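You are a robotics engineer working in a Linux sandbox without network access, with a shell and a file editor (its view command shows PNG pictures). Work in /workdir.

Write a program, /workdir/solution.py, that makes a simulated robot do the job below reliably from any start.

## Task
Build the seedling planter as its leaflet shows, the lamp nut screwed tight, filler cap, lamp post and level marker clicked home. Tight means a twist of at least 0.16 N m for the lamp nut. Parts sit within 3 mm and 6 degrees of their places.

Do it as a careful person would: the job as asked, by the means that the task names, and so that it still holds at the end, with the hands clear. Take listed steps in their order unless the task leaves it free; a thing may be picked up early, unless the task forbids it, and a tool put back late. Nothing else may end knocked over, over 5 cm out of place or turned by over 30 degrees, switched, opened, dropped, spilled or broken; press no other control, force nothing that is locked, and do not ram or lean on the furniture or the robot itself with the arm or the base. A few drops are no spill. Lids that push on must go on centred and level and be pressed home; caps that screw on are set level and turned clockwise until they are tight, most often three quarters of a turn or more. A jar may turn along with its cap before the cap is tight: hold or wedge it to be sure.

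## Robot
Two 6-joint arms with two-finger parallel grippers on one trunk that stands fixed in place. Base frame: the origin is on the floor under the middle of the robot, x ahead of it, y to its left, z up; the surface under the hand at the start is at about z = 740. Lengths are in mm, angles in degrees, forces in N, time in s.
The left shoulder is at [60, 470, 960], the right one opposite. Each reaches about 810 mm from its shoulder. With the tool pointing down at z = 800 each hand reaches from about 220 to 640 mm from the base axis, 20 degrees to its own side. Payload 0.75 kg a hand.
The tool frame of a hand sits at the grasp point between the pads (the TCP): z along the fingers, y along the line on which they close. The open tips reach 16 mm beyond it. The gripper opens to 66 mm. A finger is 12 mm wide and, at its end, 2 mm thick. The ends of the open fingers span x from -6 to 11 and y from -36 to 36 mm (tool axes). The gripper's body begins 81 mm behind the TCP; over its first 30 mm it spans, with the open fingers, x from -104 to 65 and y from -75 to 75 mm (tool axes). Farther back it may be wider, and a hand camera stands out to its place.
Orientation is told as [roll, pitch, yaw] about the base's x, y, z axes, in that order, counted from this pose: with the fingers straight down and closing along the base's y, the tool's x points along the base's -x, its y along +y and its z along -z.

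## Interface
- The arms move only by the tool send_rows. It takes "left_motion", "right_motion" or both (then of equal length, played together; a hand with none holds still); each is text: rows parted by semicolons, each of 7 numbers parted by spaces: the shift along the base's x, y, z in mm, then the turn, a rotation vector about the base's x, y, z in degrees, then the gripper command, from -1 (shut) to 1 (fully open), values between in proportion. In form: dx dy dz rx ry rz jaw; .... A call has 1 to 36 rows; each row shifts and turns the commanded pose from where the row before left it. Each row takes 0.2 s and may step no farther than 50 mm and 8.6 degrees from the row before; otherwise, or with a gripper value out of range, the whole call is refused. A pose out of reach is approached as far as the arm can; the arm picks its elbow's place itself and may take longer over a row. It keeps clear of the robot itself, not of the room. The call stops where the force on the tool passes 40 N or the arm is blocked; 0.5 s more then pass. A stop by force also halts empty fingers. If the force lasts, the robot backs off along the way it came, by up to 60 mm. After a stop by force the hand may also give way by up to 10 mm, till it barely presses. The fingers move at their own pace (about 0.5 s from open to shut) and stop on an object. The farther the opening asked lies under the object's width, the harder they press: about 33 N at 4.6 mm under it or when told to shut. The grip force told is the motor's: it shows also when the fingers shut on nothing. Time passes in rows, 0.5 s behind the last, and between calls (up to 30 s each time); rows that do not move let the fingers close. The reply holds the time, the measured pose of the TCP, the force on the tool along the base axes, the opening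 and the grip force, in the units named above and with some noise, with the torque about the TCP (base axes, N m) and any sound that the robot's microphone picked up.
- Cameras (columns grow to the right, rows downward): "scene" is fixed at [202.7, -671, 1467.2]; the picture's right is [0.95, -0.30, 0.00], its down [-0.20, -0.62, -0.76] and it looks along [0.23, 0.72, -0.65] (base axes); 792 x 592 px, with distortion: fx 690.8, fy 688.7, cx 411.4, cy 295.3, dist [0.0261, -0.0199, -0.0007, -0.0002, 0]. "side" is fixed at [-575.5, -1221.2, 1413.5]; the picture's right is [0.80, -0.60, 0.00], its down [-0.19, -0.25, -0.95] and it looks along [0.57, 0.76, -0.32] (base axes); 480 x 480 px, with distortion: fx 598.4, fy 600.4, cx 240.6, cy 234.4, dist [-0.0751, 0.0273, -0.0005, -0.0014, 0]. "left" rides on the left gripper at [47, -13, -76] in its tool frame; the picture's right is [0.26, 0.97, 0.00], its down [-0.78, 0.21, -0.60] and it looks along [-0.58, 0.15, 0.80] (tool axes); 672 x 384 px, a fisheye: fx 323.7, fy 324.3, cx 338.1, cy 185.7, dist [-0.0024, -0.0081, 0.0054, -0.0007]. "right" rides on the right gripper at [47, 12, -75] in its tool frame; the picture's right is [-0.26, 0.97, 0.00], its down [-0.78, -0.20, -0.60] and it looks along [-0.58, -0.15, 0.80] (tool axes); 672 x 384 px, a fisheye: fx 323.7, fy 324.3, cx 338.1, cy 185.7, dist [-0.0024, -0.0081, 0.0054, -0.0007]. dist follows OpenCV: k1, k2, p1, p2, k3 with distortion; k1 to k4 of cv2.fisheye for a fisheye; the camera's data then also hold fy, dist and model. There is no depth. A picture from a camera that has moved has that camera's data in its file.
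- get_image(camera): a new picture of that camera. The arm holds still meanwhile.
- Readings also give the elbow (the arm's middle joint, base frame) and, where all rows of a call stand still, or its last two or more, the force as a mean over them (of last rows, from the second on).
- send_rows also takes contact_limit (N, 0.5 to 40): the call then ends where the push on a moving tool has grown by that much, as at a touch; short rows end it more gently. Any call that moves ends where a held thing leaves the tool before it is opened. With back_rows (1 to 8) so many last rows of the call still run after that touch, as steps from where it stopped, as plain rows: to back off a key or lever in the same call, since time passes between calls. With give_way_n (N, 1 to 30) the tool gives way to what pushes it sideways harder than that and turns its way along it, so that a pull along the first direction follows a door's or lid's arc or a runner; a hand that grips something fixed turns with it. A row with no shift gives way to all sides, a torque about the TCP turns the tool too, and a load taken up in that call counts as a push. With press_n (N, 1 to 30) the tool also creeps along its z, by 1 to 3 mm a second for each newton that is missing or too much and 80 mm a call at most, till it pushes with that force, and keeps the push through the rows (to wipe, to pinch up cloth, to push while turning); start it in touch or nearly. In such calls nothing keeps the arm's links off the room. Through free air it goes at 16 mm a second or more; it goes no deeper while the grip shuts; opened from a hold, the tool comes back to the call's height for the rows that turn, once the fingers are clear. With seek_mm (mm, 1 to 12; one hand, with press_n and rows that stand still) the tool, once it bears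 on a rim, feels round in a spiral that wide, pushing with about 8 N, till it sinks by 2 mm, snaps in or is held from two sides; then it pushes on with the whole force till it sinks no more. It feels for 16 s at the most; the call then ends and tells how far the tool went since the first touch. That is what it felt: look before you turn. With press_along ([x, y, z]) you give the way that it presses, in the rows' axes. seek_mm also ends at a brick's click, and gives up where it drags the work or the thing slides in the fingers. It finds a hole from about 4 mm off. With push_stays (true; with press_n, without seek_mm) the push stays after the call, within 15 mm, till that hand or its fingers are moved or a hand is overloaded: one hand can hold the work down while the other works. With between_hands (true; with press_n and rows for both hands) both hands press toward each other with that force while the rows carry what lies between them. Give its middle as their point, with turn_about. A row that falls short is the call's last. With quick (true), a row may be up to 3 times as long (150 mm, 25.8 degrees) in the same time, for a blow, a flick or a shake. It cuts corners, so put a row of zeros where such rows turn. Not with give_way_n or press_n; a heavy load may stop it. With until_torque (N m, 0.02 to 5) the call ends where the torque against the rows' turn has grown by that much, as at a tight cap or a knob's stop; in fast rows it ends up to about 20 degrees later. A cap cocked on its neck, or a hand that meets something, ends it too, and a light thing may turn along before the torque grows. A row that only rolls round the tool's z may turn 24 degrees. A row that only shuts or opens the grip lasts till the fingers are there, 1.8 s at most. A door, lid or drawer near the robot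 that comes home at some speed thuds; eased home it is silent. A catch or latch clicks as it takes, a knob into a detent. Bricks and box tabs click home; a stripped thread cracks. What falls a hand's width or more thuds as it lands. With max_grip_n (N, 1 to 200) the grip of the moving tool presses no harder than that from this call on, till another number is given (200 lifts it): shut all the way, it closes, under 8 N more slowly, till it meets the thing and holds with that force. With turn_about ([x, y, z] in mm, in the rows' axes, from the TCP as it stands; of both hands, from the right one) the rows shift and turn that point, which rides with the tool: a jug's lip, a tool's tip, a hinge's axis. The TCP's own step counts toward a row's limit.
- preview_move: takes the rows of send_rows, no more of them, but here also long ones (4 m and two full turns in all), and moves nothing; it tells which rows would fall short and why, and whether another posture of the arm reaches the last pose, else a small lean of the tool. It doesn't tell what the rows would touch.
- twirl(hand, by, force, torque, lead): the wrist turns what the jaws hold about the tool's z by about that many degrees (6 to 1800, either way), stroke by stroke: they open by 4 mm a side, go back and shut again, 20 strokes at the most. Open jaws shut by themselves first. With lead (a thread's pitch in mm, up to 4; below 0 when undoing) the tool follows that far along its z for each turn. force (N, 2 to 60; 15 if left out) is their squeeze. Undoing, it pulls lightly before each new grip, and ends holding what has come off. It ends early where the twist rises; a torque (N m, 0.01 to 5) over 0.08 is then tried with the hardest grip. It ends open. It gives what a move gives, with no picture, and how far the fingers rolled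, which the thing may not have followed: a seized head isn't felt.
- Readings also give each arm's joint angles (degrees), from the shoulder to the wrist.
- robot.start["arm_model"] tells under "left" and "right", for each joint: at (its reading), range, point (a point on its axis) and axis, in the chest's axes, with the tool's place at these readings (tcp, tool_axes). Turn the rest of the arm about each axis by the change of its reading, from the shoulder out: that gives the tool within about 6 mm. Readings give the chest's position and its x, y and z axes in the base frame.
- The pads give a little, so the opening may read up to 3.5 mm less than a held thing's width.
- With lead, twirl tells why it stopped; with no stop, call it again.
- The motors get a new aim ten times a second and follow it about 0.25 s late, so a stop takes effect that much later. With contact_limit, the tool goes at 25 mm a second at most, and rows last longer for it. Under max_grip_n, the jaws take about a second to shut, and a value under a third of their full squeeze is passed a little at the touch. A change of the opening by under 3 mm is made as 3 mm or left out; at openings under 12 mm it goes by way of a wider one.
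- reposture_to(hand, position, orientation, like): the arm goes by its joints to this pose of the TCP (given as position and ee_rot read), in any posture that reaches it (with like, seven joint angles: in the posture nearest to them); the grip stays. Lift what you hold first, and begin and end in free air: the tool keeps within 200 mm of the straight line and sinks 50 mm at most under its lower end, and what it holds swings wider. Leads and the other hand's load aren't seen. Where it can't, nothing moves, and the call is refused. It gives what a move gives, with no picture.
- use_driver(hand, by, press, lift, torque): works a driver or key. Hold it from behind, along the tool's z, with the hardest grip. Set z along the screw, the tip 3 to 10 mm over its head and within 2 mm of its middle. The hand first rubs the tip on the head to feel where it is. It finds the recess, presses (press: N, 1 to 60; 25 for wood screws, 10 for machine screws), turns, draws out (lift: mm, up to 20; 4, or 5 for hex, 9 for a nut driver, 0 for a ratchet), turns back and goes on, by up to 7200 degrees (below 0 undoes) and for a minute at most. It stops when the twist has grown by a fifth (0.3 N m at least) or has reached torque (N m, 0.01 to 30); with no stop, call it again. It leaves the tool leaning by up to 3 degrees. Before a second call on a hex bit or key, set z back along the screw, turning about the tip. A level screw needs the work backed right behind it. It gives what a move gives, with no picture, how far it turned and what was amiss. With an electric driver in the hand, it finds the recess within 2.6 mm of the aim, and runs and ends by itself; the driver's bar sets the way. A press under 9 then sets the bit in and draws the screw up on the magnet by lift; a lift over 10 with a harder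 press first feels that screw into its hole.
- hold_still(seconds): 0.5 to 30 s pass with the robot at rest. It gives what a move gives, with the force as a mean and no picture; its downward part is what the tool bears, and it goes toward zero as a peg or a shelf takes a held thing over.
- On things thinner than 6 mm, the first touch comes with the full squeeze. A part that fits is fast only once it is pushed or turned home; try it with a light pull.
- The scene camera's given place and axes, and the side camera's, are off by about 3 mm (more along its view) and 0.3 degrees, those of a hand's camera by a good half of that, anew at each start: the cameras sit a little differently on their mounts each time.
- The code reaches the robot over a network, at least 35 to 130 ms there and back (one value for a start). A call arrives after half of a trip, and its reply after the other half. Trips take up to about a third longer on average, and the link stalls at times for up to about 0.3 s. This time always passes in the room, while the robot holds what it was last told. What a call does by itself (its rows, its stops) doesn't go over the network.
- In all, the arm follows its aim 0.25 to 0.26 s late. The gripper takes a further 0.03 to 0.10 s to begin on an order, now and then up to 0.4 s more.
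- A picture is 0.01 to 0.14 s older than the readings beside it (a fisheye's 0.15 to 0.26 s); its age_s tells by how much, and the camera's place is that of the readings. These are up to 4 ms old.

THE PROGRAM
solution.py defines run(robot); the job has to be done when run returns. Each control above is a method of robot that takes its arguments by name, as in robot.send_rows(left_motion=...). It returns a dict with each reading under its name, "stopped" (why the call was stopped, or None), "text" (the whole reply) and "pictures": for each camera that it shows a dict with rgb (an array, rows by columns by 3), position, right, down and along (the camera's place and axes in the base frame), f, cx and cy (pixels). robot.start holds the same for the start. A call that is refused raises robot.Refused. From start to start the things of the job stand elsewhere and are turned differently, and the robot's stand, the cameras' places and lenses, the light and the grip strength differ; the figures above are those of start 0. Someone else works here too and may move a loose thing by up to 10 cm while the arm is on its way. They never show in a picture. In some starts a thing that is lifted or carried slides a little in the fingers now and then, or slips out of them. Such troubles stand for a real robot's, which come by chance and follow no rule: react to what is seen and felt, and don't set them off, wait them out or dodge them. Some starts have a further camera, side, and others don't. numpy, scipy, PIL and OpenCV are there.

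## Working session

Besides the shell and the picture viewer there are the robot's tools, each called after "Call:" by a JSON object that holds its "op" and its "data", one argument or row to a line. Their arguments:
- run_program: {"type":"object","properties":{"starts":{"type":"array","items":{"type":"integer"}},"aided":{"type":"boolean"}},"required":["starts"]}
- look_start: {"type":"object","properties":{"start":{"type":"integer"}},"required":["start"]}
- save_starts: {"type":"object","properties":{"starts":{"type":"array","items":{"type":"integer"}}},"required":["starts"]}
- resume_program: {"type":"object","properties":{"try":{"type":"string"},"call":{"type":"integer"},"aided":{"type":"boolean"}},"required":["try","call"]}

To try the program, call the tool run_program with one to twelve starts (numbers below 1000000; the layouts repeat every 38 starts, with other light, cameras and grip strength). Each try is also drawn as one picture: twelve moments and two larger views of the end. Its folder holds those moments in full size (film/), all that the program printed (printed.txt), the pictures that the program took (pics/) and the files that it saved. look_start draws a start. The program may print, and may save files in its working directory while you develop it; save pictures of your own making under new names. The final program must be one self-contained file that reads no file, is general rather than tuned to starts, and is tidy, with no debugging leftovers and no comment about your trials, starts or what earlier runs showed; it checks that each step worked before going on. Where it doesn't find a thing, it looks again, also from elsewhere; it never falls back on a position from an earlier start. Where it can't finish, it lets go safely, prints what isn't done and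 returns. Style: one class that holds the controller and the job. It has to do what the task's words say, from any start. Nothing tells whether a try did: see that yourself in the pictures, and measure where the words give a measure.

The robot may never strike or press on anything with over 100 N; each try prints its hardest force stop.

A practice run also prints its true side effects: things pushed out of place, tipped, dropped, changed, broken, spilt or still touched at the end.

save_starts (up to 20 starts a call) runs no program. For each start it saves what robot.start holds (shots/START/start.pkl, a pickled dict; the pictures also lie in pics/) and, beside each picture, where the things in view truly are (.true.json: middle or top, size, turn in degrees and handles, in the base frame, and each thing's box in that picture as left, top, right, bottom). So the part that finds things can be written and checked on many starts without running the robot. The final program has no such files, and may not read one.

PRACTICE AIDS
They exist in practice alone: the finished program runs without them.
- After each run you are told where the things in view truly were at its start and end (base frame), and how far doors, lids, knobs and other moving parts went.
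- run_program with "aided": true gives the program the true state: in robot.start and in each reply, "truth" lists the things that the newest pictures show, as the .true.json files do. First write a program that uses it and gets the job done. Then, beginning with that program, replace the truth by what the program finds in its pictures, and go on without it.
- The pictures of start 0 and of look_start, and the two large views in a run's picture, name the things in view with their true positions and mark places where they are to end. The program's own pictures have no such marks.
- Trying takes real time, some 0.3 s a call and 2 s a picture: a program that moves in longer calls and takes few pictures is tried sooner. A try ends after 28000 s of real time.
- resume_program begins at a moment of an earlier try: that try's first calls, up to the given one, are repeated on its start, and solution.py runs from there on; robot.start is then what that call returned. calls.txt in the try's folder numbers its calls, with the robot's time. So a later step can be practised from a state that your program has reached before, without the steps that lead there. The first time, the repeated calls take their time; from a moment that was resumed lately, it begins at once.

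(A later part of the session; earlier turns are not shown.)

```bash
cd /workdir && cat src/1_geo.py src/2_eye.py
```

```text
"""Builds the seedling planter with two soft arms and their hand cameras.

Models of the parts are fitted to the edges in the hand cameras' pictures. One Kalman filter holds the
parts' poses and the errors of the arms' readings. The arms are driven in joint space, ahead of their
friction. Lengths are in mm; angles are in radians, but yaw and tilt are in degrees.
"""
import itertools
import math
from types import SimpleNamespace as Bag

import cv2
import numpy as np
from scipy.linalg import block_diag
from scipy.spatial.transform import Rotation

TABLE = 740.0
DEGREE = math.pi / 180
UP = np.array([0.0, 0.0, 1.0])
QUADRANTS = np.array([(-1, -1), (-1, 1), (1, -1), (1, 1)])


# ---------------------------------------------------------------- poses

def skew(v):
    return np.array([[0, -v[2], v[1]], [v[2], 0, -v[0]], [-v[1], v[0], 0]])


def turn(v):
    """Rotation matrix of a rotation vector."""
    return cv2.Rodrigues(np.array(v, float))[0]


def frame(p=(0, 0, 0), R=None):
    T = np.eye(4)
    T[:3, 3] = p
    if R is not None:
        T[:3, :3] = R
    return T


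def upright(x, y, z=TABLE, yaw=0.0):
    return frame((x, y, z), turn((0, 0, yaw * DEGREE)))


def nudge(v):
    """The pose of a shift and a rotation vector."""
    return frame(v[:3], turn(v[3:]))


def inverse(T):
    return frame(-T[:3, :3].T @ T[:3, 3], T[:3, :3].T)


def difference(A, B):
    """The nudge that leads from pose A to pose B, in A's axes."""
    T = inverse(A) @ B
    return np.r_[T[:3, 3], Rotation.from_matrix(T[:3, :3]).as_rotvec()]


def adjoint(T):
    """Carries a small nudge from T's frame to its parent's."""
    A = np.zeros((6, 6))
    A[:3, :3] = A[3:, 3:] = T[:3, :3]
    A[:3, 3:] = skew(T[:3, 3]) @ T[:3, :3]
    return A


def apply(T, P):
    return np.asarray(P, float) @ T[:3, :3].T + T[:3, 3]


def norm(v):
    return np.linalg.norm(v, axis=-1)


def unit(v):
    return v / (norm(v)[..., None] + 1e-12)


def yaw_of(T):
    return math.atan2(T[1, 0], T[0, 0]) / DEGREE


def lean_of(T):
    """The angle between a pose's z and its parent's, in degrees."""
    return math.acos(np.clip(T[2, 2], -1, 1)) / DEGREE


def wrap(angle, period=360.0):
    return (angle + period / 2) % period - period / 2


def pointing(yaw, tilt):
    """The tool's orientation, its fingers swung from straight down toward yaw by tilt."""
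    return frame(R=turn((0, 0, yaw * DEGREE)) @ turn((0, (180 - tilt) * DEGREE, 0)))


# ---------------------------------------------------------------- shapes

# Per colour: log brightness, log red/blue and log greenness, each against the table top; then their spreads.
COLOURS = ['table', 'white', 'black', 'brown', 'blue', 'red', 'green', 'clear', 'wood', 'steel']
TINTS = np.array([(-0.1, 0, 0), (0.25, 0.24, -0.015), (-1.15, 0.08, -0.01), (-0.8, 0.6, -0.01), (-0.4, -0.85, 0.07),
                  (-0.4, 1.25, -0.45), (-0.3, -0.03, 0.19), (-0.05, 0.11, 0.012), (-0.2, 0.9, 0.05),
                  (-0.15, 0.08, -0.01)])
SPREADS = np.array([(0.3, 0.032, 0.018), (0.3, 0.05, 0.022), (0.35, 0.09, 0.05), (0.35, 0.15, 0.045), (0.35, 0.3, 0.08),
                    (0.4, 0.35, 0.2), (0.4, 0.08, 0.07), (0.25, 0.035, 0.02), (0.35, 0.2, 0.06), (0.3, 0.04, 0.02)])
STEEL = COLOURS.index('steel')
TO_TINT = np.array([(1 / 3, 1 / 3, 1 / 3), (1, 0, -1), (-0.5, 1, -0.5)], np.float32)


def lathe(colour, profile, at=(0, 0), core=(0, 0)):
    """A body, or with colour None a hollow: a rising profile of (radius, height, bevel) swept round a rectangle."""
    profile = np.array([(*row, 0)[:3] for row in profile], float)
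    at, core = np.array(at, float), np.array(core, float)
    half = core + profile[:, 0].max()
    return Bag(colour=colour, profile=profile, at=at, core=core,
               lo=np.r_[at - half, profile[0, 1]], hi=np.r_[at + half, profile[-1, 1]])


def rod(colour, radius, z, at=(0, 0), bevel=0.0):
    return lathe(colour, [(radius, z[0]), (radius, z[1], bevel)], at)


def block(colour, half, z, at=(0, 0), bevel=0.0):
    corner = max(bevel, 0.2)
    return lathe(colour, [(corner, z[0], bevel), (corner, z[1], bevel)], at, np.subtract(half, corner))


def filled(parts, P):
    """For each point the number (from 1) of the part that it lies in, else 0."""
    out = np.zeros(P.shape[:-1], int)
    x, y, z = P[..., 0], P[..., 1], P[..., 2]
    for i, part in enumerate(parts):
        lo, hi = part.lo, part.hi
        hit = (z > lo[2]) & (z < hi[2]) & (x > lo[0]) & (x < hi[0]) & (y > lo[1]) & (y < hi[1])
        off = np.maximum(abs(np.c_[x[hit], y[hit]] - part.at) - part.core, 0)
        hit[hit] = np.hypot(*off.T) < np.interp(z[hit], part.profile[:, 1], part.profile[:, 0])
        out[hit] = i + 1 if part.colour else 0
    return out


def distance(parts, P):
    """About how far each point lies outside the parts; hollows are open upward."""
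    out = np.full(len(P), np.inf)
    for part in parts:
        off = abs(P[:, :2] - part.at) - part.core
        side = np.hypot(*np.maximum(off, 0).T) + np.minimum(off.max(1), 0) - part.profile[:, 0].max()
        below = part.lo[2] - P[:, 2]
        if part.colour:
            end = np.maximum(below, P[:, 2] - part.hi[2])
            out = np.minimum(out, np.hypot(np.maximum(side, 0), np.maximum(end, 0)) + np.clip(side, end, None).clip(None, 0))
        else:
            out = np.maximum(out, -np.maximum(side, below))
    return out


def ring(part, radius):
    """Points round a part at that radius from its core, and their outward directions."""
    t = np.linspace(0, 2 * np.pi, int(np.clip(radius * 4.5, 20, 44)) * (radius > 2.5), endpoint=False) + 0.05
    out = [np.c_[np.cos(t), np.sin(t)]]
    points = [np.sign(out[0]) * part.core]
    for a, b in ((0, 1), (1, 0)):
        n = int(min(part.core[b] / 1.2, 12 + part.core[b] / 5))
        along = np.outer((np.arange(n) * 2 + 1 - n) / max(n, 1), np.eye(2)[b] * part.core)
        for side in (-1, 1):
            out.append(np.tile(np.eye(2)[a] * side, (n, 1)))
            points.append(out[-1] * part.core + along)
    out = np.vstack(out)
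    return part.at + np.vstack(points) + radius * out, out


def shape(*parts, bulk=()):
    """A thing's model: its parts, those of their edges that lie on its surface, and their flanks; bulk is only kept clear of."""
    edges, flanks = [], []
    for i, part in enumerate(parts):
        rz = part.profile[:, :2]
        steps = np.diff(np.vstack([[-1, rz[0, 1]], rz, [-1, rz[-1, 1]]]), axis=0)
        faces = unit(np.c_[steps[:, 1], -steps[:, 0]])
        for k, (radius, z, bevel) in enumerate(part.profile):
            P, out = ring(part, radius)
            one = np.ones((len(P), 1))
            if faces[k] @ faces[k + 1] < 0.9:
                edges.append(np.c_[P, z * one, out * faces[k, 0], one * faces[k, 1],
                                   out * faces[k + 1, 0], one * faces[k + 1, 1], bevel * one])
            if k and part.colour and steps[k, 1] > 4:
                free = rz[k - 1, 1] + part.profile[k - 1, 2], z - bevel
                n = int(min((free[1] - free[0]) / 2.2, 30)) + 1
                for height in np.linspace(*free, 2 * n + 1)[1::2]:
                    for corner in np.unique(QUADRANTS * np.sign(part.core), axis=0):
                        flanks.append([*(part.at + corner * part.core), np.interp(height, rz[:, 1], rz[:, 0]), height,
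                                       *faces[k], *corner, i])
    E = np.vstack(edges)
    around = QUADRANTS[:, :1] * E[:, None, 3:6] + QUADRANTS[:, 1:] * E[:, None, 6:9]
    inside = filled(parts, E[:, None, :3] + 0.3 * around)
    colours = np.array([0] + [COLOURS.index(p.colour or 'table') for p in parts])
    count = (inside > 0).sum(1)
    seam = (count == 3) & np.array([len(set(c)) > 2 for c in colours[inside]])
    keep = (count == 1) | seam
    E, inside, seam = E[keep], inside[keep], seam[keep]
    signs = np.where(seam[:, None], QUADRANTS[inside.argmin(1)], -QUADRANTS[inside.argmax(1)])
    lo, hi = np.min([p.lo for p in parts], 0), np.max([p.hi for p in parts], 0)
    return Bag(parts=parts, solids=(*parts, *bulk), colours=colours, lo=lo, hi=hi, middle=(lo + hi) / 2, size=norm(hi - lo) / 2,
               P=E[:, :3], n1=E[:, 3:6] * signs[:, :1], n2=E[:, 6:9] * signs[:, 1:], bevel=E[:, 9] * ~seam, seam=seam,
               part=inside.max(1), flanks=np.tile(flanks, (2, 1)))


def obstacle(model, pose):
    return model, inverse(pose), apply(pose, model.middle)


def contour(model, eye):
    """The model's edges as seen from eye (in its own frame), hidden ones included."""
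    view = unit(eye - model.P)
    a, b = (model.n1 * view).sum(1), (model.n2 * view).sum(1)
    outline = (a * b < 0) & ~model.seam
    across = unit(np.cross(np.cross(model.n1, model.n2), view))
    middle = unit(model.n1 + model.n2)
    across *= np.where((across * middle).sum(1) < 0, -1, 1)[:, None]
    bulge = np.where(outline[:, None], across, middle)
    P = model.P + model.bevel[:, None] * (bulge - model.n1 - model.n2)
    x, y, r, z, nr, nz, cx, cy, part = model.flanks.T
    cos = (r + nz / nr * (z - eye[2])) / (np.hypot(eye[0] - x, eye[1] - y) + 1e-6)
    t = np.arctan2(eye[1] - y, eye[0] - x) + np.arccos(np.clip(cos, -1, 1)) * np.repeat([-1, 1], len(x) // 2)
    c, s = np.cos(t), np.sin(t)
    normal = np.c_[nr * c, nr * s, nz]
    crease = (np.minimum(a, b) > 0.06) & (model.bevel < 1.6)
    return Bag(P=np.vstack([P, np.c_[x + r * c, y + r * s, z]]), across=np.vstack([across, normal]),
               lift=np.vstack([0.6 * bulge + 0.5 * model.bevel[:, None] * middle, 0.6 * normal]),
               outline=np.r_[outline, np.ones(len(x), bool)], part=np.r_[model.part, part.astype(int) + 1],
               seen=np.r_[outline | crease, (abs(cos) < 0.97) & (c * cx >= 0) & (s * cy >= 0)])


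def pierced(model, A, B):
    """For the lines from the points A to B: the first part of the model that each meets (from 1), else 0."""
    d = B - A + 1e-9
    t0, t1 = (model.lo - A) / d, (model.hi - A) / d
    near = np.clip(np.minimum(t0, t1).max(1), 0, 1)
    far = np.clip(np.maximum(t0, t1).min(1), 0, 1)
    hit = np.flatnonzero(far > near)
    out = np.zeros(len(A), int)
    if len(hit):
        n = int(np.clip(model.size, 20, 56))
        t = near[hit, None] + (far - near)[hit, None] * ((np.arange(n) + 0.5) / n) ** 1.3
        inside = filled(model.parts, A[hit, None] + t[..., None] * d[hit, None])
        out[hit] = inside[np.arange(len(hit)), (inside > 0).argmax(1)]
    return out


# ---------------------------------------------------------------- pictures

MOUNT = frame((47.23, -12.4, -75.65), Rotation.from_matrix(
    [[0.256, -0.7758, -0.5767], [0.9667, 0.2054, 0.1527], [0, -0.5966, 0.8025]]).as_matrix())
MOUNTS = {'left': MOUNT, 'right': np.diag([1, -1, 1, 1.0]) @ MOUNT @ np.diag([-1, 1, 1, 1.0])}
# A finger in the tool's frame, y counted outward from its pad: two convex hulls, and three sharp edges.
FINGER_HULLS = [np.array([(-1.2, 0, 16), (9, 0, 16.3), (-1.2, 2.4, 16), (8.5, 2.4, 16), (-28, 7.5, -60), (22, 6, -47),
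                          (21.5, 26, -45), (-28, 26, -60), (22, 6, -66), (22, 26, -66)]),
                np.array([(x, y, z) for y in (4.5, 25.5)
                          for x, z in ((22, -43), (29, -46), (32, -51), (31, -57), (24, -61), (22, -72), (0, -66))])]
FINGER_EDGES = [((-2.39, 0.32, 12.6), (-20.83, 5.38, -39), 30), ((9.28, 3.83, 12.5), (16.47, 18.31, -22.5), 24),
                ((7.8, 0.13, 16.23), (1.2, 0, 15.97), 8)]


def project(pic, P):
    """Pixels of points given in the fisheye camera's frame."""
    k = pic.dist
    r = np.hypot(P[..., 0], P[..., 1]) + 1e-9
    t = np.minimum(np.arctan2(r, P[..., 2]), 1.6)
    t2 = t * t
    bent = t * (1 + t2 * (k[0] + t2 * (k[1] + t2 * (k[2] + t2 * k[3]))))
    return P[..., :2] * (bent / r)[..., None] * pic.focal + pic.centre


def rays(pic, uv):
    """Unit rays of pixels, in the camera's frame."""
    m = (uv - pic.centre) / pic.focal
    for _ in range(3):
        t = norm(m)[:, None] + 1e-9
        P = np.c_[m * np.sin(t) / t, np.cos(t)]
        m = m + (uv - project(pic, P)) / pic.focal
    return P


def pixels(pic, uv):
    """Rows and columns of the nearest pixels."""
    height, width = pic.free.shape
    return (uv[..., 1] + 0.5).astype(int).clip(0, height - 1), (uv[..., 0] + 0.5).astype(int).clip(0, width - 1)


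def picture(data, mount, gap):
    """A hand camera's reply, with the pixels that neither the fingers nor the lens's rim hide."""
    rgb = np.asarray(data['rgb']) + np.float32(3)
    pic = Bag(rgb=rgb, focal=np.array([data['f'], data['fy']]), centre=np.array([data['cx'], data['cy']]),
              dist=np.array(data['dist']))
    rows, columns = np.indices(rgb.shape[:2])
    mask = (np.hypot(columns - pic.centre[0], rows - pic.centre[1]) > 345).astype(np.uint8)
    mask[[0, -1]] = mask[:, [0, -1]] = 1
    t = np.linspace(0, 1, 7)[:, None, None, None]
    for side in (1, -1):
        for hull in FINGER_HULLS:
            P = apply(inverse(mount), (hull + [0, gap / 2, 0]) * [1, side, 1])
            lines = project(pic, P[:, None] + t * (P - P[:, None])).round().astype(np.int32)
            for a, b, c in itertools.combinations(range(len(P)), 3):
                cv2.fillPoly(mask, [np.vstack([lines[:, a, b], lines[:, b, c], lines[:, c, a]])], 1)
    pic.free = cv2.dilate(mask, np.ones((7, 7), np.uint8)) == 0
    return pic


def table_colour(pic, about, reach):
    """Log brightness, redness and greenness of the lit table top, sought within reach of about; None if little is seen."""
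    tint = np.log(cv2.GaussianBlur(pic.rgb, (0, 0), 1.5)[pic.free][::3]) @ TO_TINT.T
    tint = tint[(abs(tint[:, 1:] - about[1:]) < reach).all(1) & (tint[:, 0] > 3.9)]
    if len(tint) < 2500:
        return None
    counts, bins = np.histogram(tint[:, 1], 110, (-0.8, 0.3))
    tint = tint[abs(tint[:, 1] - bins[np.convolve(counts, np.ones(5), 'same').argmax()] - 0.005) < 0.04]
    return np.median(tint[tint[:, 0] >= np.median(tint[:, 0])], 0) if len(tint) else None


def develop(pic, table):
    """Adds the picture's colours, balanced on the table top, and each pixel's chance of being each colour."""
    rgb = pic.rgb / np.float32(np.exp(np.linalg.solve(TO_TINT, table)))
    pic.linear = cv2.GaussianBlur(rgb, (0, 0), 0.7) @ TO_TINT.T
    tint = cv2.split(np.log(cv2.GaussianBlur(rgb, (0, 0), 1.1)) @ TO_TINT.T)
    odds = np.zeros((len(COLOURS), *pic.free.shape), np.float32)
    for i in range(STEEL):
        miss = sum(((layer - float(m)) / float(s)) ** 2 for layer, m, s in zip(tint, TINTS[i], SPREADS[i]))
        odds[i] = 1 / float(SPREADS[i].prod()) / np.square(np.square(1 + miss / 10) * (1 + miss / 10))
    pic.chance = odds / (odds.sum(0) + 0.5)
    pic.chance[STEEL] = pic.chance[COLOURS.index('white')] + pic.chance[COLOURS.index('clear')]


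def visible_edges(pic, model, pose, others=()):
    """The seen edges of a model at pose (camera's frame) and the colours on both sides; others are (model, pose)."""
    eye = inverse(pose)[:3, 3]
    c = contour(model, eye)
    uv = project(pic, apply(pose, c.P))
    start = c.P + c.lift
    bare = np.flatnonzero(c.seen)
    bare = bare[pierced(model, start[bare], eye) == 0]
    i = bare[pic.free[pixels(pic, uv[bare])]]
    end = start + 300 * unit(c.P - eye)
    behind = np.zeros(len(start), int)
    for other, place in others:
        there = inverse(place) @ pose
        i = i[pierced(other, apply(there, start[i]), apply(there, eye)) == 0]
        hit = other.colours[pierced(other, apply(there, start[i]), apply(there, end[i]))]
        behind[i] = np.where(hit > 0, hit, behind[i])
    hit = model.colours[pierced(model, start[i], end[i])]
    inner, outer = model.colours[c.part[i]], np.where(hit > 0, hit, behind[i])
    return placed(pic, pose, Bag(P=c.P[i], across=c.across[i], inner=inner, outer=outer, outline=c.outline[i],
                                 border=c.outline[i] & (inner != outer), share=len(i) / max(len(bare), 1)))


def placed(pic, pose, edges):
    """Gives edges their pixels and normals at pose, and how far each moves along its normal with a nudge of the pose."""
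    P, across = apply(pose, edges.P), edges.across @ pose[:3, :3].T
    edges.uv = project(pic, P)
    slope = (project(pic, P[:, None] + 0.01 * np.eye(3)) - edges.uv[:, None]) / 0.01
    along = np.einsum('nij,ni->nj', slope, np.cross(across, P))
    normal = unit(np.c_[-along[:, 1], along[:, 0]])
    edges.normal = normal * np.sign(np.einsum('nij,ni,nj->n', slope, across, normal))[:, None]
    moves = np.einsum('nij,nj->ni', slope, edges.normal) @ pose[:3, :3]
    edges.moves = np.c_[moves, np.cross(edges.P, moves)]
    return edges


def find_edges(pic, edges, reach):
    """How far along its normal each edge truly lies (pixels), and how clear it is (0 to 1)."""
    steps = np.arange(-reach - 1.5, reach + 1.6, 0.5)
    side = np.c_[-edges.normal[:, 1], edges.normal[:, 0]][:, None]
    spots = edges.uv[:, None] + steps[:, None] * edges.normal[:, None]
    line = sum(cv2.remap(pic.linear, (spots + k * side).astype(np.float32), None, cv2.INTER_LINEAR,
                         borderMode=cv2.BORDER_REPLICATE) for k in (-1.2, 0, 1.2)) / 3
    drop = line[:, :-4] - line[:, 4:]
    light = np.exp(TINTS[:, :1])
    colours = np.c_[light, light * TINTS[:, 1:]]
    key = unit((colours[edges.inner] - colours[edges.outer]) * [0.12, 0.6, 1]) * [0.3, 0.8, 1]
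    plain = ~edges.border | (edges.inner == STEEL)
    # Among other parts the shade washes colours out, so there the step in brightness counts by itself too.
    shaded = 0.2 * drop[..., 0] * np.sign(key[:, :1]) * (edges.outer[:, None] > 0)
    strength = np.where(plain[:, None], 0.25 * abs(drop[..., 0]), np.maximum((drop * key[:, None]).sum(2), shaded))
    a, b, c = strength[:, :-2], strength[:, 1:-1], strength[:, 2:]
    score = ((b >= a) & (b > c)) * np.clip(b, 0, 0.06) * np.exp(-0.5 * (steps[3:-3] / (0.6 * reach)) ** 2)
    rows, best = np.arange(len(score)), score.argmax(1)
    a, b, c = a[rows, best], b[rows, best], c[rows, best]
    offset = steps[3:-3][best] + 0.25 * np.clip((a - c) / (a - 2 * b + c - 1e-9), -1, 1)
    return offset, (score[rows, best] > 0) * np.clip((b - 0.008) / 0.04, 0, 1) * np.where(plain, 0.5, 1)


def contrast(pic, edges, chosen, shifts, depth):
    """For each shift (pixels): how well the chosen edges part their own colour from the rest, from -1 to 1."""
    i = np.flatnonzero(chosen & (edges.inner != STEEL))
    i = i[::len(i) // 90 + 1]
    inside, outside = (pixels(pic, edges.uv[i] + shifts[:, None] + k * depth * edges.normal[i]) for k in (-1, 1))
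    step = pic.chance[(edges.inner[i], *inside)] - pic.chance[(edges.inner[i], *outside)]
    return (step * pic.free[inside] * pic.free[outside]).sum(1) / max(len(i), 1)


def fit(pic, model, pose, spread, others=()):
    """Fits a model to the picture from pose (camera's frame), whose nudge has the covariance spread.

    Gives the pose found, what the picture alone tells about a nudge of it, and how well it fits; None if out of view.
    """
    edges = visible_edges(pic, model, pose, others)
    if edges.border.sum() < 10:
        return None
    doubt = 3 * np.sqrt(((edges.moves @ spread) * edges.moves).sum(1).max())
    move = np.zeros(6)
    if doubt > 4:
        steps = np.linspace(-1, 1, 2 * int(min(doubt, 18)) + 1) * min(doubt, 70)
        shifts = np.stack(np.meshgrid(steps, steps), -1).reshape(-1, 2)
        score = contrast(pic, edges, edges.border, shifts, 1 + steps[1] - steps[0]) - 0.15 * (norm(shifts) / doubt) ** 2
        weighted = edges.moves.T * 5 / len(edges.P)
        move = spread @ np.linalg.solve(np.eye(6) + weighted @ edges.moves @ spread,
                                        weighted @ edges.normal @ shifts[score.argmax()])
    first = min(doubt, 4 + 40 * model.size / norm(apply(pose, model.middle)), 14)
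    for k, reach in enumerate([r for r in (14, 10, 7, 5) if r <= first] + [4, 3, 2, 2]):
        found = pose @ nudge(move)
        if doubt > 4 and (k == 0 or reach == 3):
            edges = visible_edges(pic, model, found, others)
            if edges.border.sum() < 10:
                return None
        offset, clear = find_edges(pic, placed(pic, found, edges), reach)
        weight = clear / (1 + (3 * offset / reach) ** 2) ** 2 / max(0.5, reach / 3) ** 2
        # The last column lets the whole outline swell, as blur and errors of the model make it seem to.
        swell = edges.outline * (0.25 + 0.1 * norm(edges.moves[:, :3]))
        moves = np.c_[edges.moves, swell]
        sums = (moves.T * weight) @ np.c_[moves, offset]
        sums = sums[:6] - np.outer(sums[:6, 6], sums[6]) / (sums[6, 6] + 1)
        weights, pull = sums[:, :6], sums[:, 7]
        move = spread @ np.linalg.solve(np.eye(6) + weights @ spread, pull + weights @ move)
    close = (abs(offset) < 0.8 + 0.25 * norm(edges.moves[:, :3])) & (clear > 0.1)
    # Borders in the shade of other parts may not show, so those against the table can vouch for the fit alone.
    score, support, parting = max((close[chosen].mean() + max(parting, 0) / 2, close[chosen].mean(), parting)
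                                  for chosen in (edges.border, edges.border & (edges.outer == 0))
                                  if chosen.sum() >= min(20, edges.border.sum())
                                  for parting in contrast(pic, edges, chosen, np.zeros((1, 2)), 2.5))
    return Bag(pose=found, weights=weights, pull=pull, edges=edges, count=edges.border.sum(), share=edges.share,
               support=support, contrast=parting, score=score, hits=(close & (abs(offset) < 1)).sum(), doubt=doubt)


def fit_mount(pic, mount, gap):
    """The camera's true pose on the tool, from the open fingers' edges in its picture."""
    P = np.vstack([np.linspace(a, b, n) for a, b, n in FINGER_EDGES])
    along = np.vstack([np.tile(np.subtract(b, a), (n, 1)) for a, b, n in FINGER_EDGES])
    P, along, out = (np.vstack([v, v * [1, -1, 1]]) for v in (P + [0, gap / 2, 0], along, P - [4, 2, 0]))
    across = np.cross(along, P - mount[:3, 3])
    black = np.full(len(P), COLOURS.index('black'))
    edges = Bag(P=P, across=unit(across * (across * out).sum(1)[:, None]), inner=black, outer=0 * black, border=black > 0)
    prior = np.diag(np.array([1.5, 1.5, 1.8, 0.002, 0.002, 0.002]) ** -2.0)
    move = np.zeros(6)
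    for reach in (16, 14, 10, 6, 4, 3, 2, 2):
        found = mount @ nudge(move)
        offset, clear = find_edges(pic, placed(pic, inverse(found), edges), reach)
        moves = -edges.moves @ adjoint(found)
        weighted = moves.T * clear / (1 + (2 * offset / reach) ** 2) ** 2 / max(0.7, reach / 4) ** 2
        move = move + np.linalg.solve(weighted @ moves + prior, weighted @ offset - prior @ move)
    return mount @ nudge(move)


def silhouette(pic, model, pose):
    """About the pixels that a model covers at pose (camera's frame), with a margin."""
    covered, uv = np.zeros(pic.free.shape, np.uint8), project(pic, apply(pose, model.P)).astype(np.int32)
    for part in np.unique(model.part):
        cv2.fillConvexPoly(covered, cv2.convexHull(uv[model.part == part]), 1)
    return cv2.dilate(covered, np.ones((5, 5), np.uint8)) > 0


def grain(pic):
    """The direction of the edge at each pixel, as a doubled angle, so that it is the same in any light."""
    level = np.log(cv2.GaussianBlur(pic.rgb, (0, 0), 1.2) + np.float32(8))
    slope = cv2.Sobel(level, -1, 1, 0) + 1j * cv2.Sobel(level, -1, 0, 1)
    doubled = (slope * slope).sum(2) / ((abs(slope) ** 2).sum(2) + 0.15)
    return np.dstack([doubled.real, doubled.imag]).astype(np.float32)


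def unmoved(before, now):
    """Whether a patch of an earlier picture's grain fits the present grain best where it was."""
    fits = cv2.matchTemplate(np.pad(now, ((12, 12), (12, 12), (0, 0))), before, cv2.TM_CCORR)
    return fits[11:14, 11:14].max() >= max(fits.max(), 0.35 * (before ** 2).sum())


def patches(pic, camera, chance, height, cell, swell):
    """The likely pixels, cast onto a level plane: the middles of the cells of each connected patch."""
    rows, columns = np.nonzero(cv2.blur(chance, (3, 3))[::2, ::2] > 0.55)
    sight = rays(pic, 2.0 * np.c_[columns, rows]) @ camera[:3, :3].T
    sight = sight[sight[:, 2] < -0.3]
    spots = camera[:2, 3] + sight[:, :2] * ((height - camera[2, 3]) / sight[:, 2:])
    grid = np.zeros((np.ptp(WORK_AREA, axis=0) // cell + 1).astype(int), np.uint8)
    grid[tuple(((spots[within(spots, WORK_AREA)] - WORK_AREA[0]) // cell).astype(int).T)] = 1
    count, labels = cv2.connectedComponents(cv2.dilate(grid, np.ones((2 * swell + 1,) * 2, np.uint8)))
    return [(np.argwhere(labels == k) + 0.5) * cell + WORK_AREA[0] for k in range(1, count)
            if 0.15 < grid[labels == k].sum() / 100]


def guesses(pic, camera, model, rests, unknown):
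    """Poses on the table, the likeliest first, at which the model's outline would bound its colours among unknown.

    They start from its first part, unless that is upright steel, which mirrors the table.
    """
    first = 1 + (model.colours[1] == STEEL and lean_of(rests[0]) < 1)
    body = model.parts[first - 1]
    seed, size = (body.lo + body.hi) / 2, norm(body.hi - body.lo) / 2
    cell = np.clip(min(size / 10, (body.hi - body.lo)[0] / 4), 2, 9)
    own = pic.chance[np.unique(model.colours)[1:]].sum(0)
    found = []
    for spots in patches(pic, camera, pic.chance[model.colours[first]] * unknown, apply(rests[0], seed)[2], cell, 2):
        spots = spots[::len(spots) // 900 + 1]
        for rest in rests:
            shifts = np.c_[spots - apply(rest, seed)[:2], np.zeros(len(spots))]
            eye = apply(inverse(rest), camera[:3, 3] - np.median(shifts, 0))
            c = contour(model, eye)
            i = np.flatnonzero(c.outline & c.seen & ((model.colours[c.part] != STEEL) | (c.part == first)))
            i = i[::len(i) // 90 + 1]
            start, sight = c.P[i] + c.lift[i], 300 * unit(c.P[i] - eye)
            i = i[pierced(model, start, start - sight) + pierced(model, start, start + sight) == 0]
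            inside, outside = (pixels(pic, project(pic, apply(inverse(camera), shifts[:, None] + apply(rest, P))))
                               for P in (c.P[i] - cell * c.across[i], c.P[i] + cell * c.across[i]))
            step = np.where(pic.free[inside] & pic.free[outside], own[inside] * unknown[inside] - own[outside], 0.15)
            score = step.sum(1) / max(len(i), 1)
            found += [(score[k], frame(shifts[k]) @ rest) for k in np.argsort(-score)[:40] if score[k] > 0.3]
    poses = []
    for _, pose in sorted(found, key=lambda entry: -entry[0]):
        if all(norm(apply(pose, seed) - apply(p, seed)) > size or np.trace(p[:3, :3].T @ pose[:3, :3]) < 0.9 for p in poses):
            poses.append(pose)
    return poses[:6]


def within(P, area):
    return ((P[..., :2] > area[0]) & (P[..., :2] < area[1])).all(-1)
```

```bash
cd /workdir && cat src/3_models.py
```

```text
# ---------------------------------------------------------------- the kit

WORK_AREA = np.array([(235, -490), (860, 650)])
HOLES = [(x, -22) for x in (-105, -35, 35, 105)]
STEM, NECK, FENCE, SOCKET = (105, 30), (-105, 30), (-45, 28.2), (0, 78.2)


def on_side(foot, top):
    """The pose of a thing that lies on two points (radius, height) of its profile."""
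    slope = math.atan2(top[0] - foot[0], top[1] - foot[1])
    return frame((-top[1] / 2, 0, foot[0] * math.cos(slope) - foot[1] * math.sin(slope)), turn((0, math.pi / 2 - slope, 0)))


def kind(parts, grips, fold=24, count=1, drop=0, sure=1.0, fallen=(), squeeze=200, holder=(), bulk=()):
    """A kind of part: it looks the same fold times in a turn, and a fit that scores sure is taken to be it.

    Its grips, the best first, are (pinch point, the tool's possible yaws, width); they press with no more than squeeze.
    It is let go drop above its seat. At first it stands in its holder, if it has one; later it may rest in other ways.
    """
    parked = frame(-parts[0].lo[2] * UP) if holder else STANDING
    return Bag(model=shape(*parts, bulk=bulk), standing=shape(*holder, *parts, bulk=bulk), grips=grips, fold=fold, count=count,
               drop=drop, sure=sure, squeeze=squeeze, parked=parked, rests=[*fallen, *[parked] * len(holder)])


ANY, ALONG, ACROSS = range(0, 360, 15), (0, 180), (90, 270)
STANDING = np.eye(4)
HOLDER = block('wood', (21.7, 21.7), (0, 30))
KINDS = {
    'trough': kind([lathe('green', [(10.1, 0, 4.5), (10.7, 62, 2.4)], core=(134.1, 49.1)),
                    block('green', (17.7, 19.5), (0, 62), (0, 76.5)),
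                    lathe(None, [(5.7, 6), (5.7, 62, 2.4)], core=(134.1, 49.1)), block(None, (8.3, 8.3), (20, 62), SOCKET),
                    block('black', (19.15, 15.1), (6, 12.5), FENCE), block(None, (17.95, 13.9), (6, 12.5), FENCE),
                    rod('black', 17.6, (6, 16), STEM), rod(None, 16.5, (6, 16), STEM)],
                   [((142.3, -10, 48), ACROSS, 6), ((-112, -57.3, 48), ALONG, 6), ((0, -57.3, 48), ALONG, 6)], fold=1, sure=1.1),
    'deck': kind([block('white', (145, 59.2), (7, 10.5)), block('white', (26, 6), (8, 33.5), (0, 19.8), 1.5),
                  rod('white', 13.3, (9, 22.7), NECK), rod(None, 10.2, (7, 22.7), NECK), rod(None, 5.2, (7, 10.5), STEM),
                  *[rod(None, 17.4, (7, 10.5), at) for at in HOLES]], [((0, 19.8, 20), ALONG, 12)], fold=1, sure=1.1),
    'head': kind([block('white', (11, 40), (0, 18.3), (0, -50)), block('white', (13.9, 13.9), (0, 22.3)),
                  block(None, (8.3, 8.3), (0, 22.3)), block('white', (124.8, 23), (0, 18.3), (0, -100), 3.8)],
                 [((0, 0, 11), [270], 28), ((0, 0, 11), [90], 28)], fold=1, sure=1.1),
    'post': kind([block('steel', (7.95, 7.95), (5, 175)), block('black', (11.6, 11.6), (149.7, 155)),
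                  rod('steel', 2.7, (174, 189), bevel=0.5)], [((0, 0, 166), ALONG + ACROSS, 16)], fold=4, sure=0.85,
                 fallen=[on_side((7.95, 5), (11.6, 149.7))], holder=[HOLDER]),
    'pump': kind([block('black', (17, 13), (0, 24.6), bevel=1.5), rod('blue', 6.9, (24.6, 50), bevel=1)],
                 [((0, 0, 18), ACROSS, 34), ((0, 0, 18), ALONG, 26), ((0, 0, 37), ANY, 14)], fold=2,
                 fallen=[on_side((17, 0), (17, 25)), on_side((13, 0), (13, 25)) @ upright(0, 0, 0, 90)]),
    'pot': kind([lathe('black', [(14, 0), (17.2, 32)]), rod('black', 20.1, (32, 41), bevel=0.3),
                 lathe(None, [(12, 3), (14.7, 41)])], [((0, 0, 37), ANY, 40)], count=4, drop=4,
                fallen=[on_side((14, 0), (20.1, 32))]),
    'plug': kind([lathe('brown', [(11.5, 0), (14.6, 50)])], [((0, 0, 43), ANY, 29)], count=4, drop=5,
                 fallen=[on_side((11.5, 0), (14.6, 50))], bulk=[rod('green', 9, (50, 61))]),
    'dome': kind([lathe('clear', [(23, 0), (21.6, 41, 8.5)])], [((0, 0, z), ANY, 45) for z in (24, 29, 33)], count=4,
                 sure=0.6, squeeze=10, fallen=[on_side((23, 0), (21.9, 33))]),
    'float': kind([rod('white', 15, (0, 18.5), bevel=1), lathe('white', [(4.05, 18.5), (4.05, 83), (2.7, 85)])],
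                  [((0, 0, 34), ANY, 8), ((0, 0, 60), ANY, 8)],
                  fallen=[on_side((15, 0), (15, 18)), on_side((15, 18), (4, 83))]),
    'cap': kind([rod('blue', 16.4, (0, 15.7), bevel=1)], [((0, 0, 9.5), ANY, 33)]),
    'nut': kind([lathe('black', [(14.7, 0, 2), (14.7, 16.5, 0.5)])], [((0, 0, 9.5), ANY, 29)], sure=0.85),
    'marker': kind([lathe('red', [(8, 0), (8, 11), (5, 15)])], [((0, 0, 8), ANY, 16)], fallen=[on_side((8, 0), (8, 11))]),
}
ELBOW_ROOM = shape(rod('black', 90, (0, 50)))
LEAFLET = kind([block('white', (150, 212), (-4, 1), (150, 0))], [], fold=1, sure=0.8)
LEAFLET_SLOPE = frame(R=turn((0, -60 * DEGREE, 0)))
# Kept clear of: the robot's stand, the wall, and the part of the table to the right of the kit.
SURROUNDINGS = [obstacle(shape(block('black', half, (0, height))), upright(*at)) for at, half, height in (
    ((23, 0), (160, 700), 95), ((550, 760), (500, 100), 600), ((600, -680), (400, 200), 45))]
WORKPLACES = [upright(x, y, yaw=180) for x, y in ((392, 20), (392, 8), (384, 32), (376, 44), (370, 56))]
PINCH = np.array([4, 0, 11.0])
TILTS = (0, 10, -10, 20, -20, 30, -30, 38, -38, 45, -45, 52, -52)


def fitting(parent, seat, entry, reach=0, lean=0, slack=2, force=0, shake=0, play=(3, 5), tilts=TILTS, pinch=PINCH):
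    """How a part goes in: its seat on its parent, how high above it they first meet, and the push that clicks it home.

    It enters leaning by so many degrees, with slack between its leading side and the wall there. That side is reach
    from its axis, below 0 where it goes over a peg. It is shaken down with that force, and may then seem off its seat
    by play (mm, degrees). The tool holds it at its point pinch, by one of the tilts.
    """
    return Bag(parent=parent, seat=frame(seat), entry=entry, reach=reach, lean=lean * DEGREE, slack=slack * bool(lean),
               force=force, shake=shake, play=np.multiply(play, (1, DEGREE)), tilts=tilts, pinch=pinch)


# The leaflet's steps, in its order.
FITTINGS = {
    'pump': [fitting('trough', (*FENCE, 6), 6.5, 21, 7)],
    'float': [fitting('trough', (*STEM, 6), 10, 15, 7)],
    'deck': [fitting('trough', (0, 0, 56), 28, shake=2, play=(3, 1.4))],
    'marker': [fitting('deck', (*STEM, 26.5), 8.5, force=22)],
    'cap': [fitting('deck', (*NECK, 11), 11.7, -16, 7, force=22)],
    'pot': [fitting('deck', (*at, -21.5), 32) for at in HOLES[::-1]],
    'plug': [fitting('deck', (*at, -19.5), 39) for at in HOLES[::-1]],
    'dome': [fitting('deck', (*at, 10.5), 9, -23, 6, play=(4.5, 8)) for at in HOLES[::-1]],
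    'post': [fitting('trough', (*SOCKET, 26.5), 30.5, 11, 8, 4, force=22, tilts=(0, -38, -45, -52))],
    'head': [fitting('post', (0, 0, 155), 20, -11, 8, 3)],
    'nut': [fitting('post', (0, 0, 182.6), 7.4, tilts=(0,), pinch=np.array([1, 0, 11.0]))],
}
BENEATH = {'plug': 'pot', 'dome': 'plug'}
# Ways to move a thing on the table; the second, by the very fingertips, is for one at the end of the arm's reach.
SHIFTS = [fitting(None, (0, 0, 0), 24, tilts=TILTS + (48, -48, 55, -55)),
          fitting(None, (0, 0, 0), 24, tilts=(48, -48, 52, -52, 55, -55, 58), pinch=PINCH + 7 * UP)]
STROKE, TIGHT = 148 * DEGREE, 0.3
EASY = 6


def towed(start, point, marks):
    """The poses that the trough slides through as a point of it is drawn from mark to mark."""
    route = [start]
    for mark in marks:
        at = apply(route[-1], point)[:2]
        arm, step = at - route[-1][:2, 3], mark - at
        T = upright(0, 0, yaw=yaw_of(route[-1]) + (arm[0] * step[1] - arm[1] * step[0]) / (125 ** 2 + arm @ arm) / DEGREE)
        route.append(frame(np.r_[mark - apply(T, point)[:2], 0]) @ T)
    return route


# ---------------------------------------------------------------- an arm

UPPER_ARM, FOREARM, WRIST = np.array([59.6, 0, 300]), 300.0, 199.8
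FLANGE = np.array([[0, 0, 1], [0, 1, 0], [-1, 0, 0.0]])
LIMITS = np.array([(-160, -98, -64, -168, 8, -170), (160, 69.2, 82, 168, 120, 170)]) * DEGREE
OVERRUN = np.array([10, 2, 2, 5, 3, 4.5]) * DEGREE
COMPLIANCE = np.array([0.27, 0.43, 0.3, 2.0, 0.9, 1.0]) * DEGREE / 1000
FRICTION = np.array([0.13, 1.1, 0.5, 0.2, 0.22, 0.18]) * DEGREE
LOCAL_LAG = np.array([0.04, 0.12, 0.12, 0.08, 0.1, 0.06]) * DEGREE


def forward(shoulder, q):
    """The tool's pose at the joint angles q, and a point on each joint's axis with its direction."""
    upper = turn((0, 0, q[0])) @ turn((0, q[1], 0))
    fore = upper @ turn((0, q[2], 0)) @ turn((q[3], 0, 0))
    hand = fore @ turn((0, q[4], 0)) @ turn((q[5], 0, 0))
    elbow = shoulder + upper @ UPPER_ARM
    wrist = elbow + FOREARM * fore[:, 0]
    return (frame(wrist + WRIST * hand[:, 0], hand @ FLANGE), np.array([shoulder, shoulder, elbow, wrist, wrist, wrist]),
            np.array([UP, upper[:, 1], upper[:, 1], fore[:, 0], fore[:, 1], hand[:, 0]]))


def backward(shoulder, tool):
    """The joint angles of a tool's pose, elbow up; a stretched arm if it is out of reach."""
    x, y, z = tool[:3, 3] - WRIST * tool[:3, 2] - shoulder
    span, upper = math.hypot(x, y, z), math.hypot(*UPPER_ARM)
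    bend = math.acos(max(-1, min(1, (span ** 2 - upper ** 2 - FOREARM ** 2) / (2 * upper * FOREARM))))
    rise = math.atan2(z, math.hypot(x, y)) + math.atan2(FOREARM * math.sin(bend), upper + FOREARM * math.cos(bend))
    crank, swing = math.atan2(UPPER_ARM[2], UPPER_ARM[0]), math.atan2(y, x)
    M = turn((0, rise - bend, 0)) @ turn((0, 0, -swing)) @ tool[:3, :3] @ FLANGE.T
    return np.array([swing, crank - rise, bend - crank, math.atan2(M[1, 0], -M[2, 0]),
                     math.acos(max(-1, min(1, M[0, 0]))), math.atan2(M[0, 1], M[0, 2])])


def torques(points, axes, at, force):
    """The joints' torques (N mm) from a force at a point of the tool."""
    return (axes * np.cross(at - points, force)).sum(1)


def weight_on_joints(shoulder, q):
    """About what the arm's own weight puts on each joint, in N m."""
    tool, points, axes = forward(shoulder, q)
    masses = [(tool[:3, 3] - 110 * tool[:3, 2], 6), (points[3], 3), (points[2], 2)]
    return sum(torques(points, axes, at, -0.008 * UP) * (np.arange(6) < joints) for at, joints in masses)


def lattice(x, y, z, radius):
    """Balls of a radius at all combinations of these coordinates."""
    return np.array([(*p, radius) for p in itertools.product(x, y, z)], float)


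def hand_balls(opening):
    """Balls (x, y, z, radius) in the tool's frame that stand for the hand with its cameras."""
    finger = [lattice(np.linspace(*x, 3), y, [z], radius) for x, y, z, radius in (
        ((-1, 9), (0, 2.4), 16, 0), ((-4, 10.5), (0.8, 5.7), 8, 0.5), ((-7, 12), (1.6, 9), 0, 1),
        ((-11, 15), (2.6, 13), -10, 1), ((-15, 18), (3.5, 17), -20, 1.5), ((-21, 22), (6, 15, 23.5), -35, 2),
        ((-26, 30), (8, 17, 25), -50, 3), ((-20, 20), (30, 40), -59, 4))]
    finger = np.vstack(finger) + [0, opening / 2, 0, 0]
    return np.vstack([finger, finger * [1, -1, 1, 1], lattice((-18, 0, 18), np.linspace(-71, 71, 11), [-89], 8),
                      lattice((28, 45, 62), (-18, 0, 18), (-75, -90), 10),
                      lattice((-35, -55, -75, -96), (-15, 15), (-108, -134), 12),
                      lattice([0], [0], (-125, -150, -175, -200), 42)])


def grasp(point, yaw, tilt, pinch=PINCH):
    """The tool's pose in a thing's frame when it pinches that point."""
    return frame(point) @ pointing(yaw, tilt) @ frame(-pinch)


def swung(base, angle):
    """A held thing's pose in the tool's frame, once it has swung between the fingertips by so many degrees."""
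    return frame(PINCH, turn((0, angle * DEGREE, 0))) @ frame(-PINCH) @ base


def points_of(model, pose, radius=0):
    """Some points of a model's edges and flanks at a pose, as balls."""
    P = np.vstack([model.P, model.flanks[:, [0, 1, 3]]])
    P = apply(pose, P[::len(P) // 200 + 1])
    return np.c_[P, np.full(len(P), radius)]


def lifted(T, rise):
    return frame((0, 0, rise)) @ T


def backed(tool, way):
    """A tool's pose drawn back; a tilted one turns a little steeper, so that the wrist stays bent at full reach."""
    return frame(apply(tool, -way * UP), turn(np.cross(UP, tool[:3, 2]) * way / 500) @ tool[:3, :3])


def lifting(thing, start):
    """The poses that a thing is lifted through. A lying post would swing in the fingers, so it is first raised on its foot."""
    poses = [start]
    if thing.name == 'post' and lean_of(start) > 45:
        foot, axis = np.r_[start[:2, 3] + 5 * start[:2, 2], TABLE], unit(np.cross(start[:3, 2], UP))
        poses = [frame(foot, turn(axis * angle * DEGREE)) @ frame(-foot) @ start for angle in range(0, 73, 18)]
    return poses[1:] + [lifted(poses[-1], 45 if start[2, 3] > TABLE + 3 else 38 if thing.name == 'post' else 22)]


def awkwardness(tool):
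    """A cost for a tilted tool, and for a camera that looks at the fingertips from low down."""
    sight = tool[:3, :3] @ unit(PINCH - MOUNT[:3, 3] * [1, 0, 1])
    return ((180 - lean_of(tool)) / 35) ** 2 + (max(math.acos(-sight[2]) / DEGREE - 42, 0) / 20) ** 2


def straight(start, goal):
    way = difference(start, goal)
    return [start @ nudge(way * share) for share in np.linspace(0, 1, int(norm(way[:3]) / 12) + 2)]


def paced(shoulder, path, fastest=42):
    """The rows along a path of joint angles: slow at both ends, and within a row's limits between."""
    tools = [forward(shoulder, q)[0] for q in path]
    steps = np.array([difference(a, b) for a, b in zip(tools, tools[1:])])
    way = np.r_[0, np.cumsum(np.maximum(norm(steps[:, :3]), 310 * norm(steps[:, 3:])) + 1e-6)]
    marks = [0]
    while marks[-1] < way[-1]:
        marks.append(marks[-1] + min(fastest, 10 + 0.8 * marks[-1], 2.5 + 0.5 * (way[-1] - marks[-1])))
    return np.array([np.interp(marks[1:], way, joint) for joint in path.T]).T


HOVER, STAGE, PICK_SPARE, PLACE_SPARE = 50, 17, 18, 9
# What the arm's error model leaves over, and the least error of a fit.
LOCAL_ERROR = np.array([0.6, 0.6, 0.6, 0.12 * DEGREE, 0.12 * DEGREE, 0.12 * DEGREE])
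FIT_ERROR = np.array([0.15, 0.15, 0.2, 0.15 * DEGREE, 0.15 * DEGREE, 0.1 * DEGREE])
SURVEY = [[(450, 90), (570, 70), (540, 280), (690, 430), (430, 450)], [(450, -40), (570, -30), (540, -210), (690, -320), (420, -330)]]
SEARCH_SPOTS = np.array([(x, y) for y in (60, 260, 480, -140, -340) for x in (340, 520, 700)])
PARKING_SPOTS = np.array([(x, y) for x in range(262, 600, 20) for y in range(-420, 560, 20)])
```

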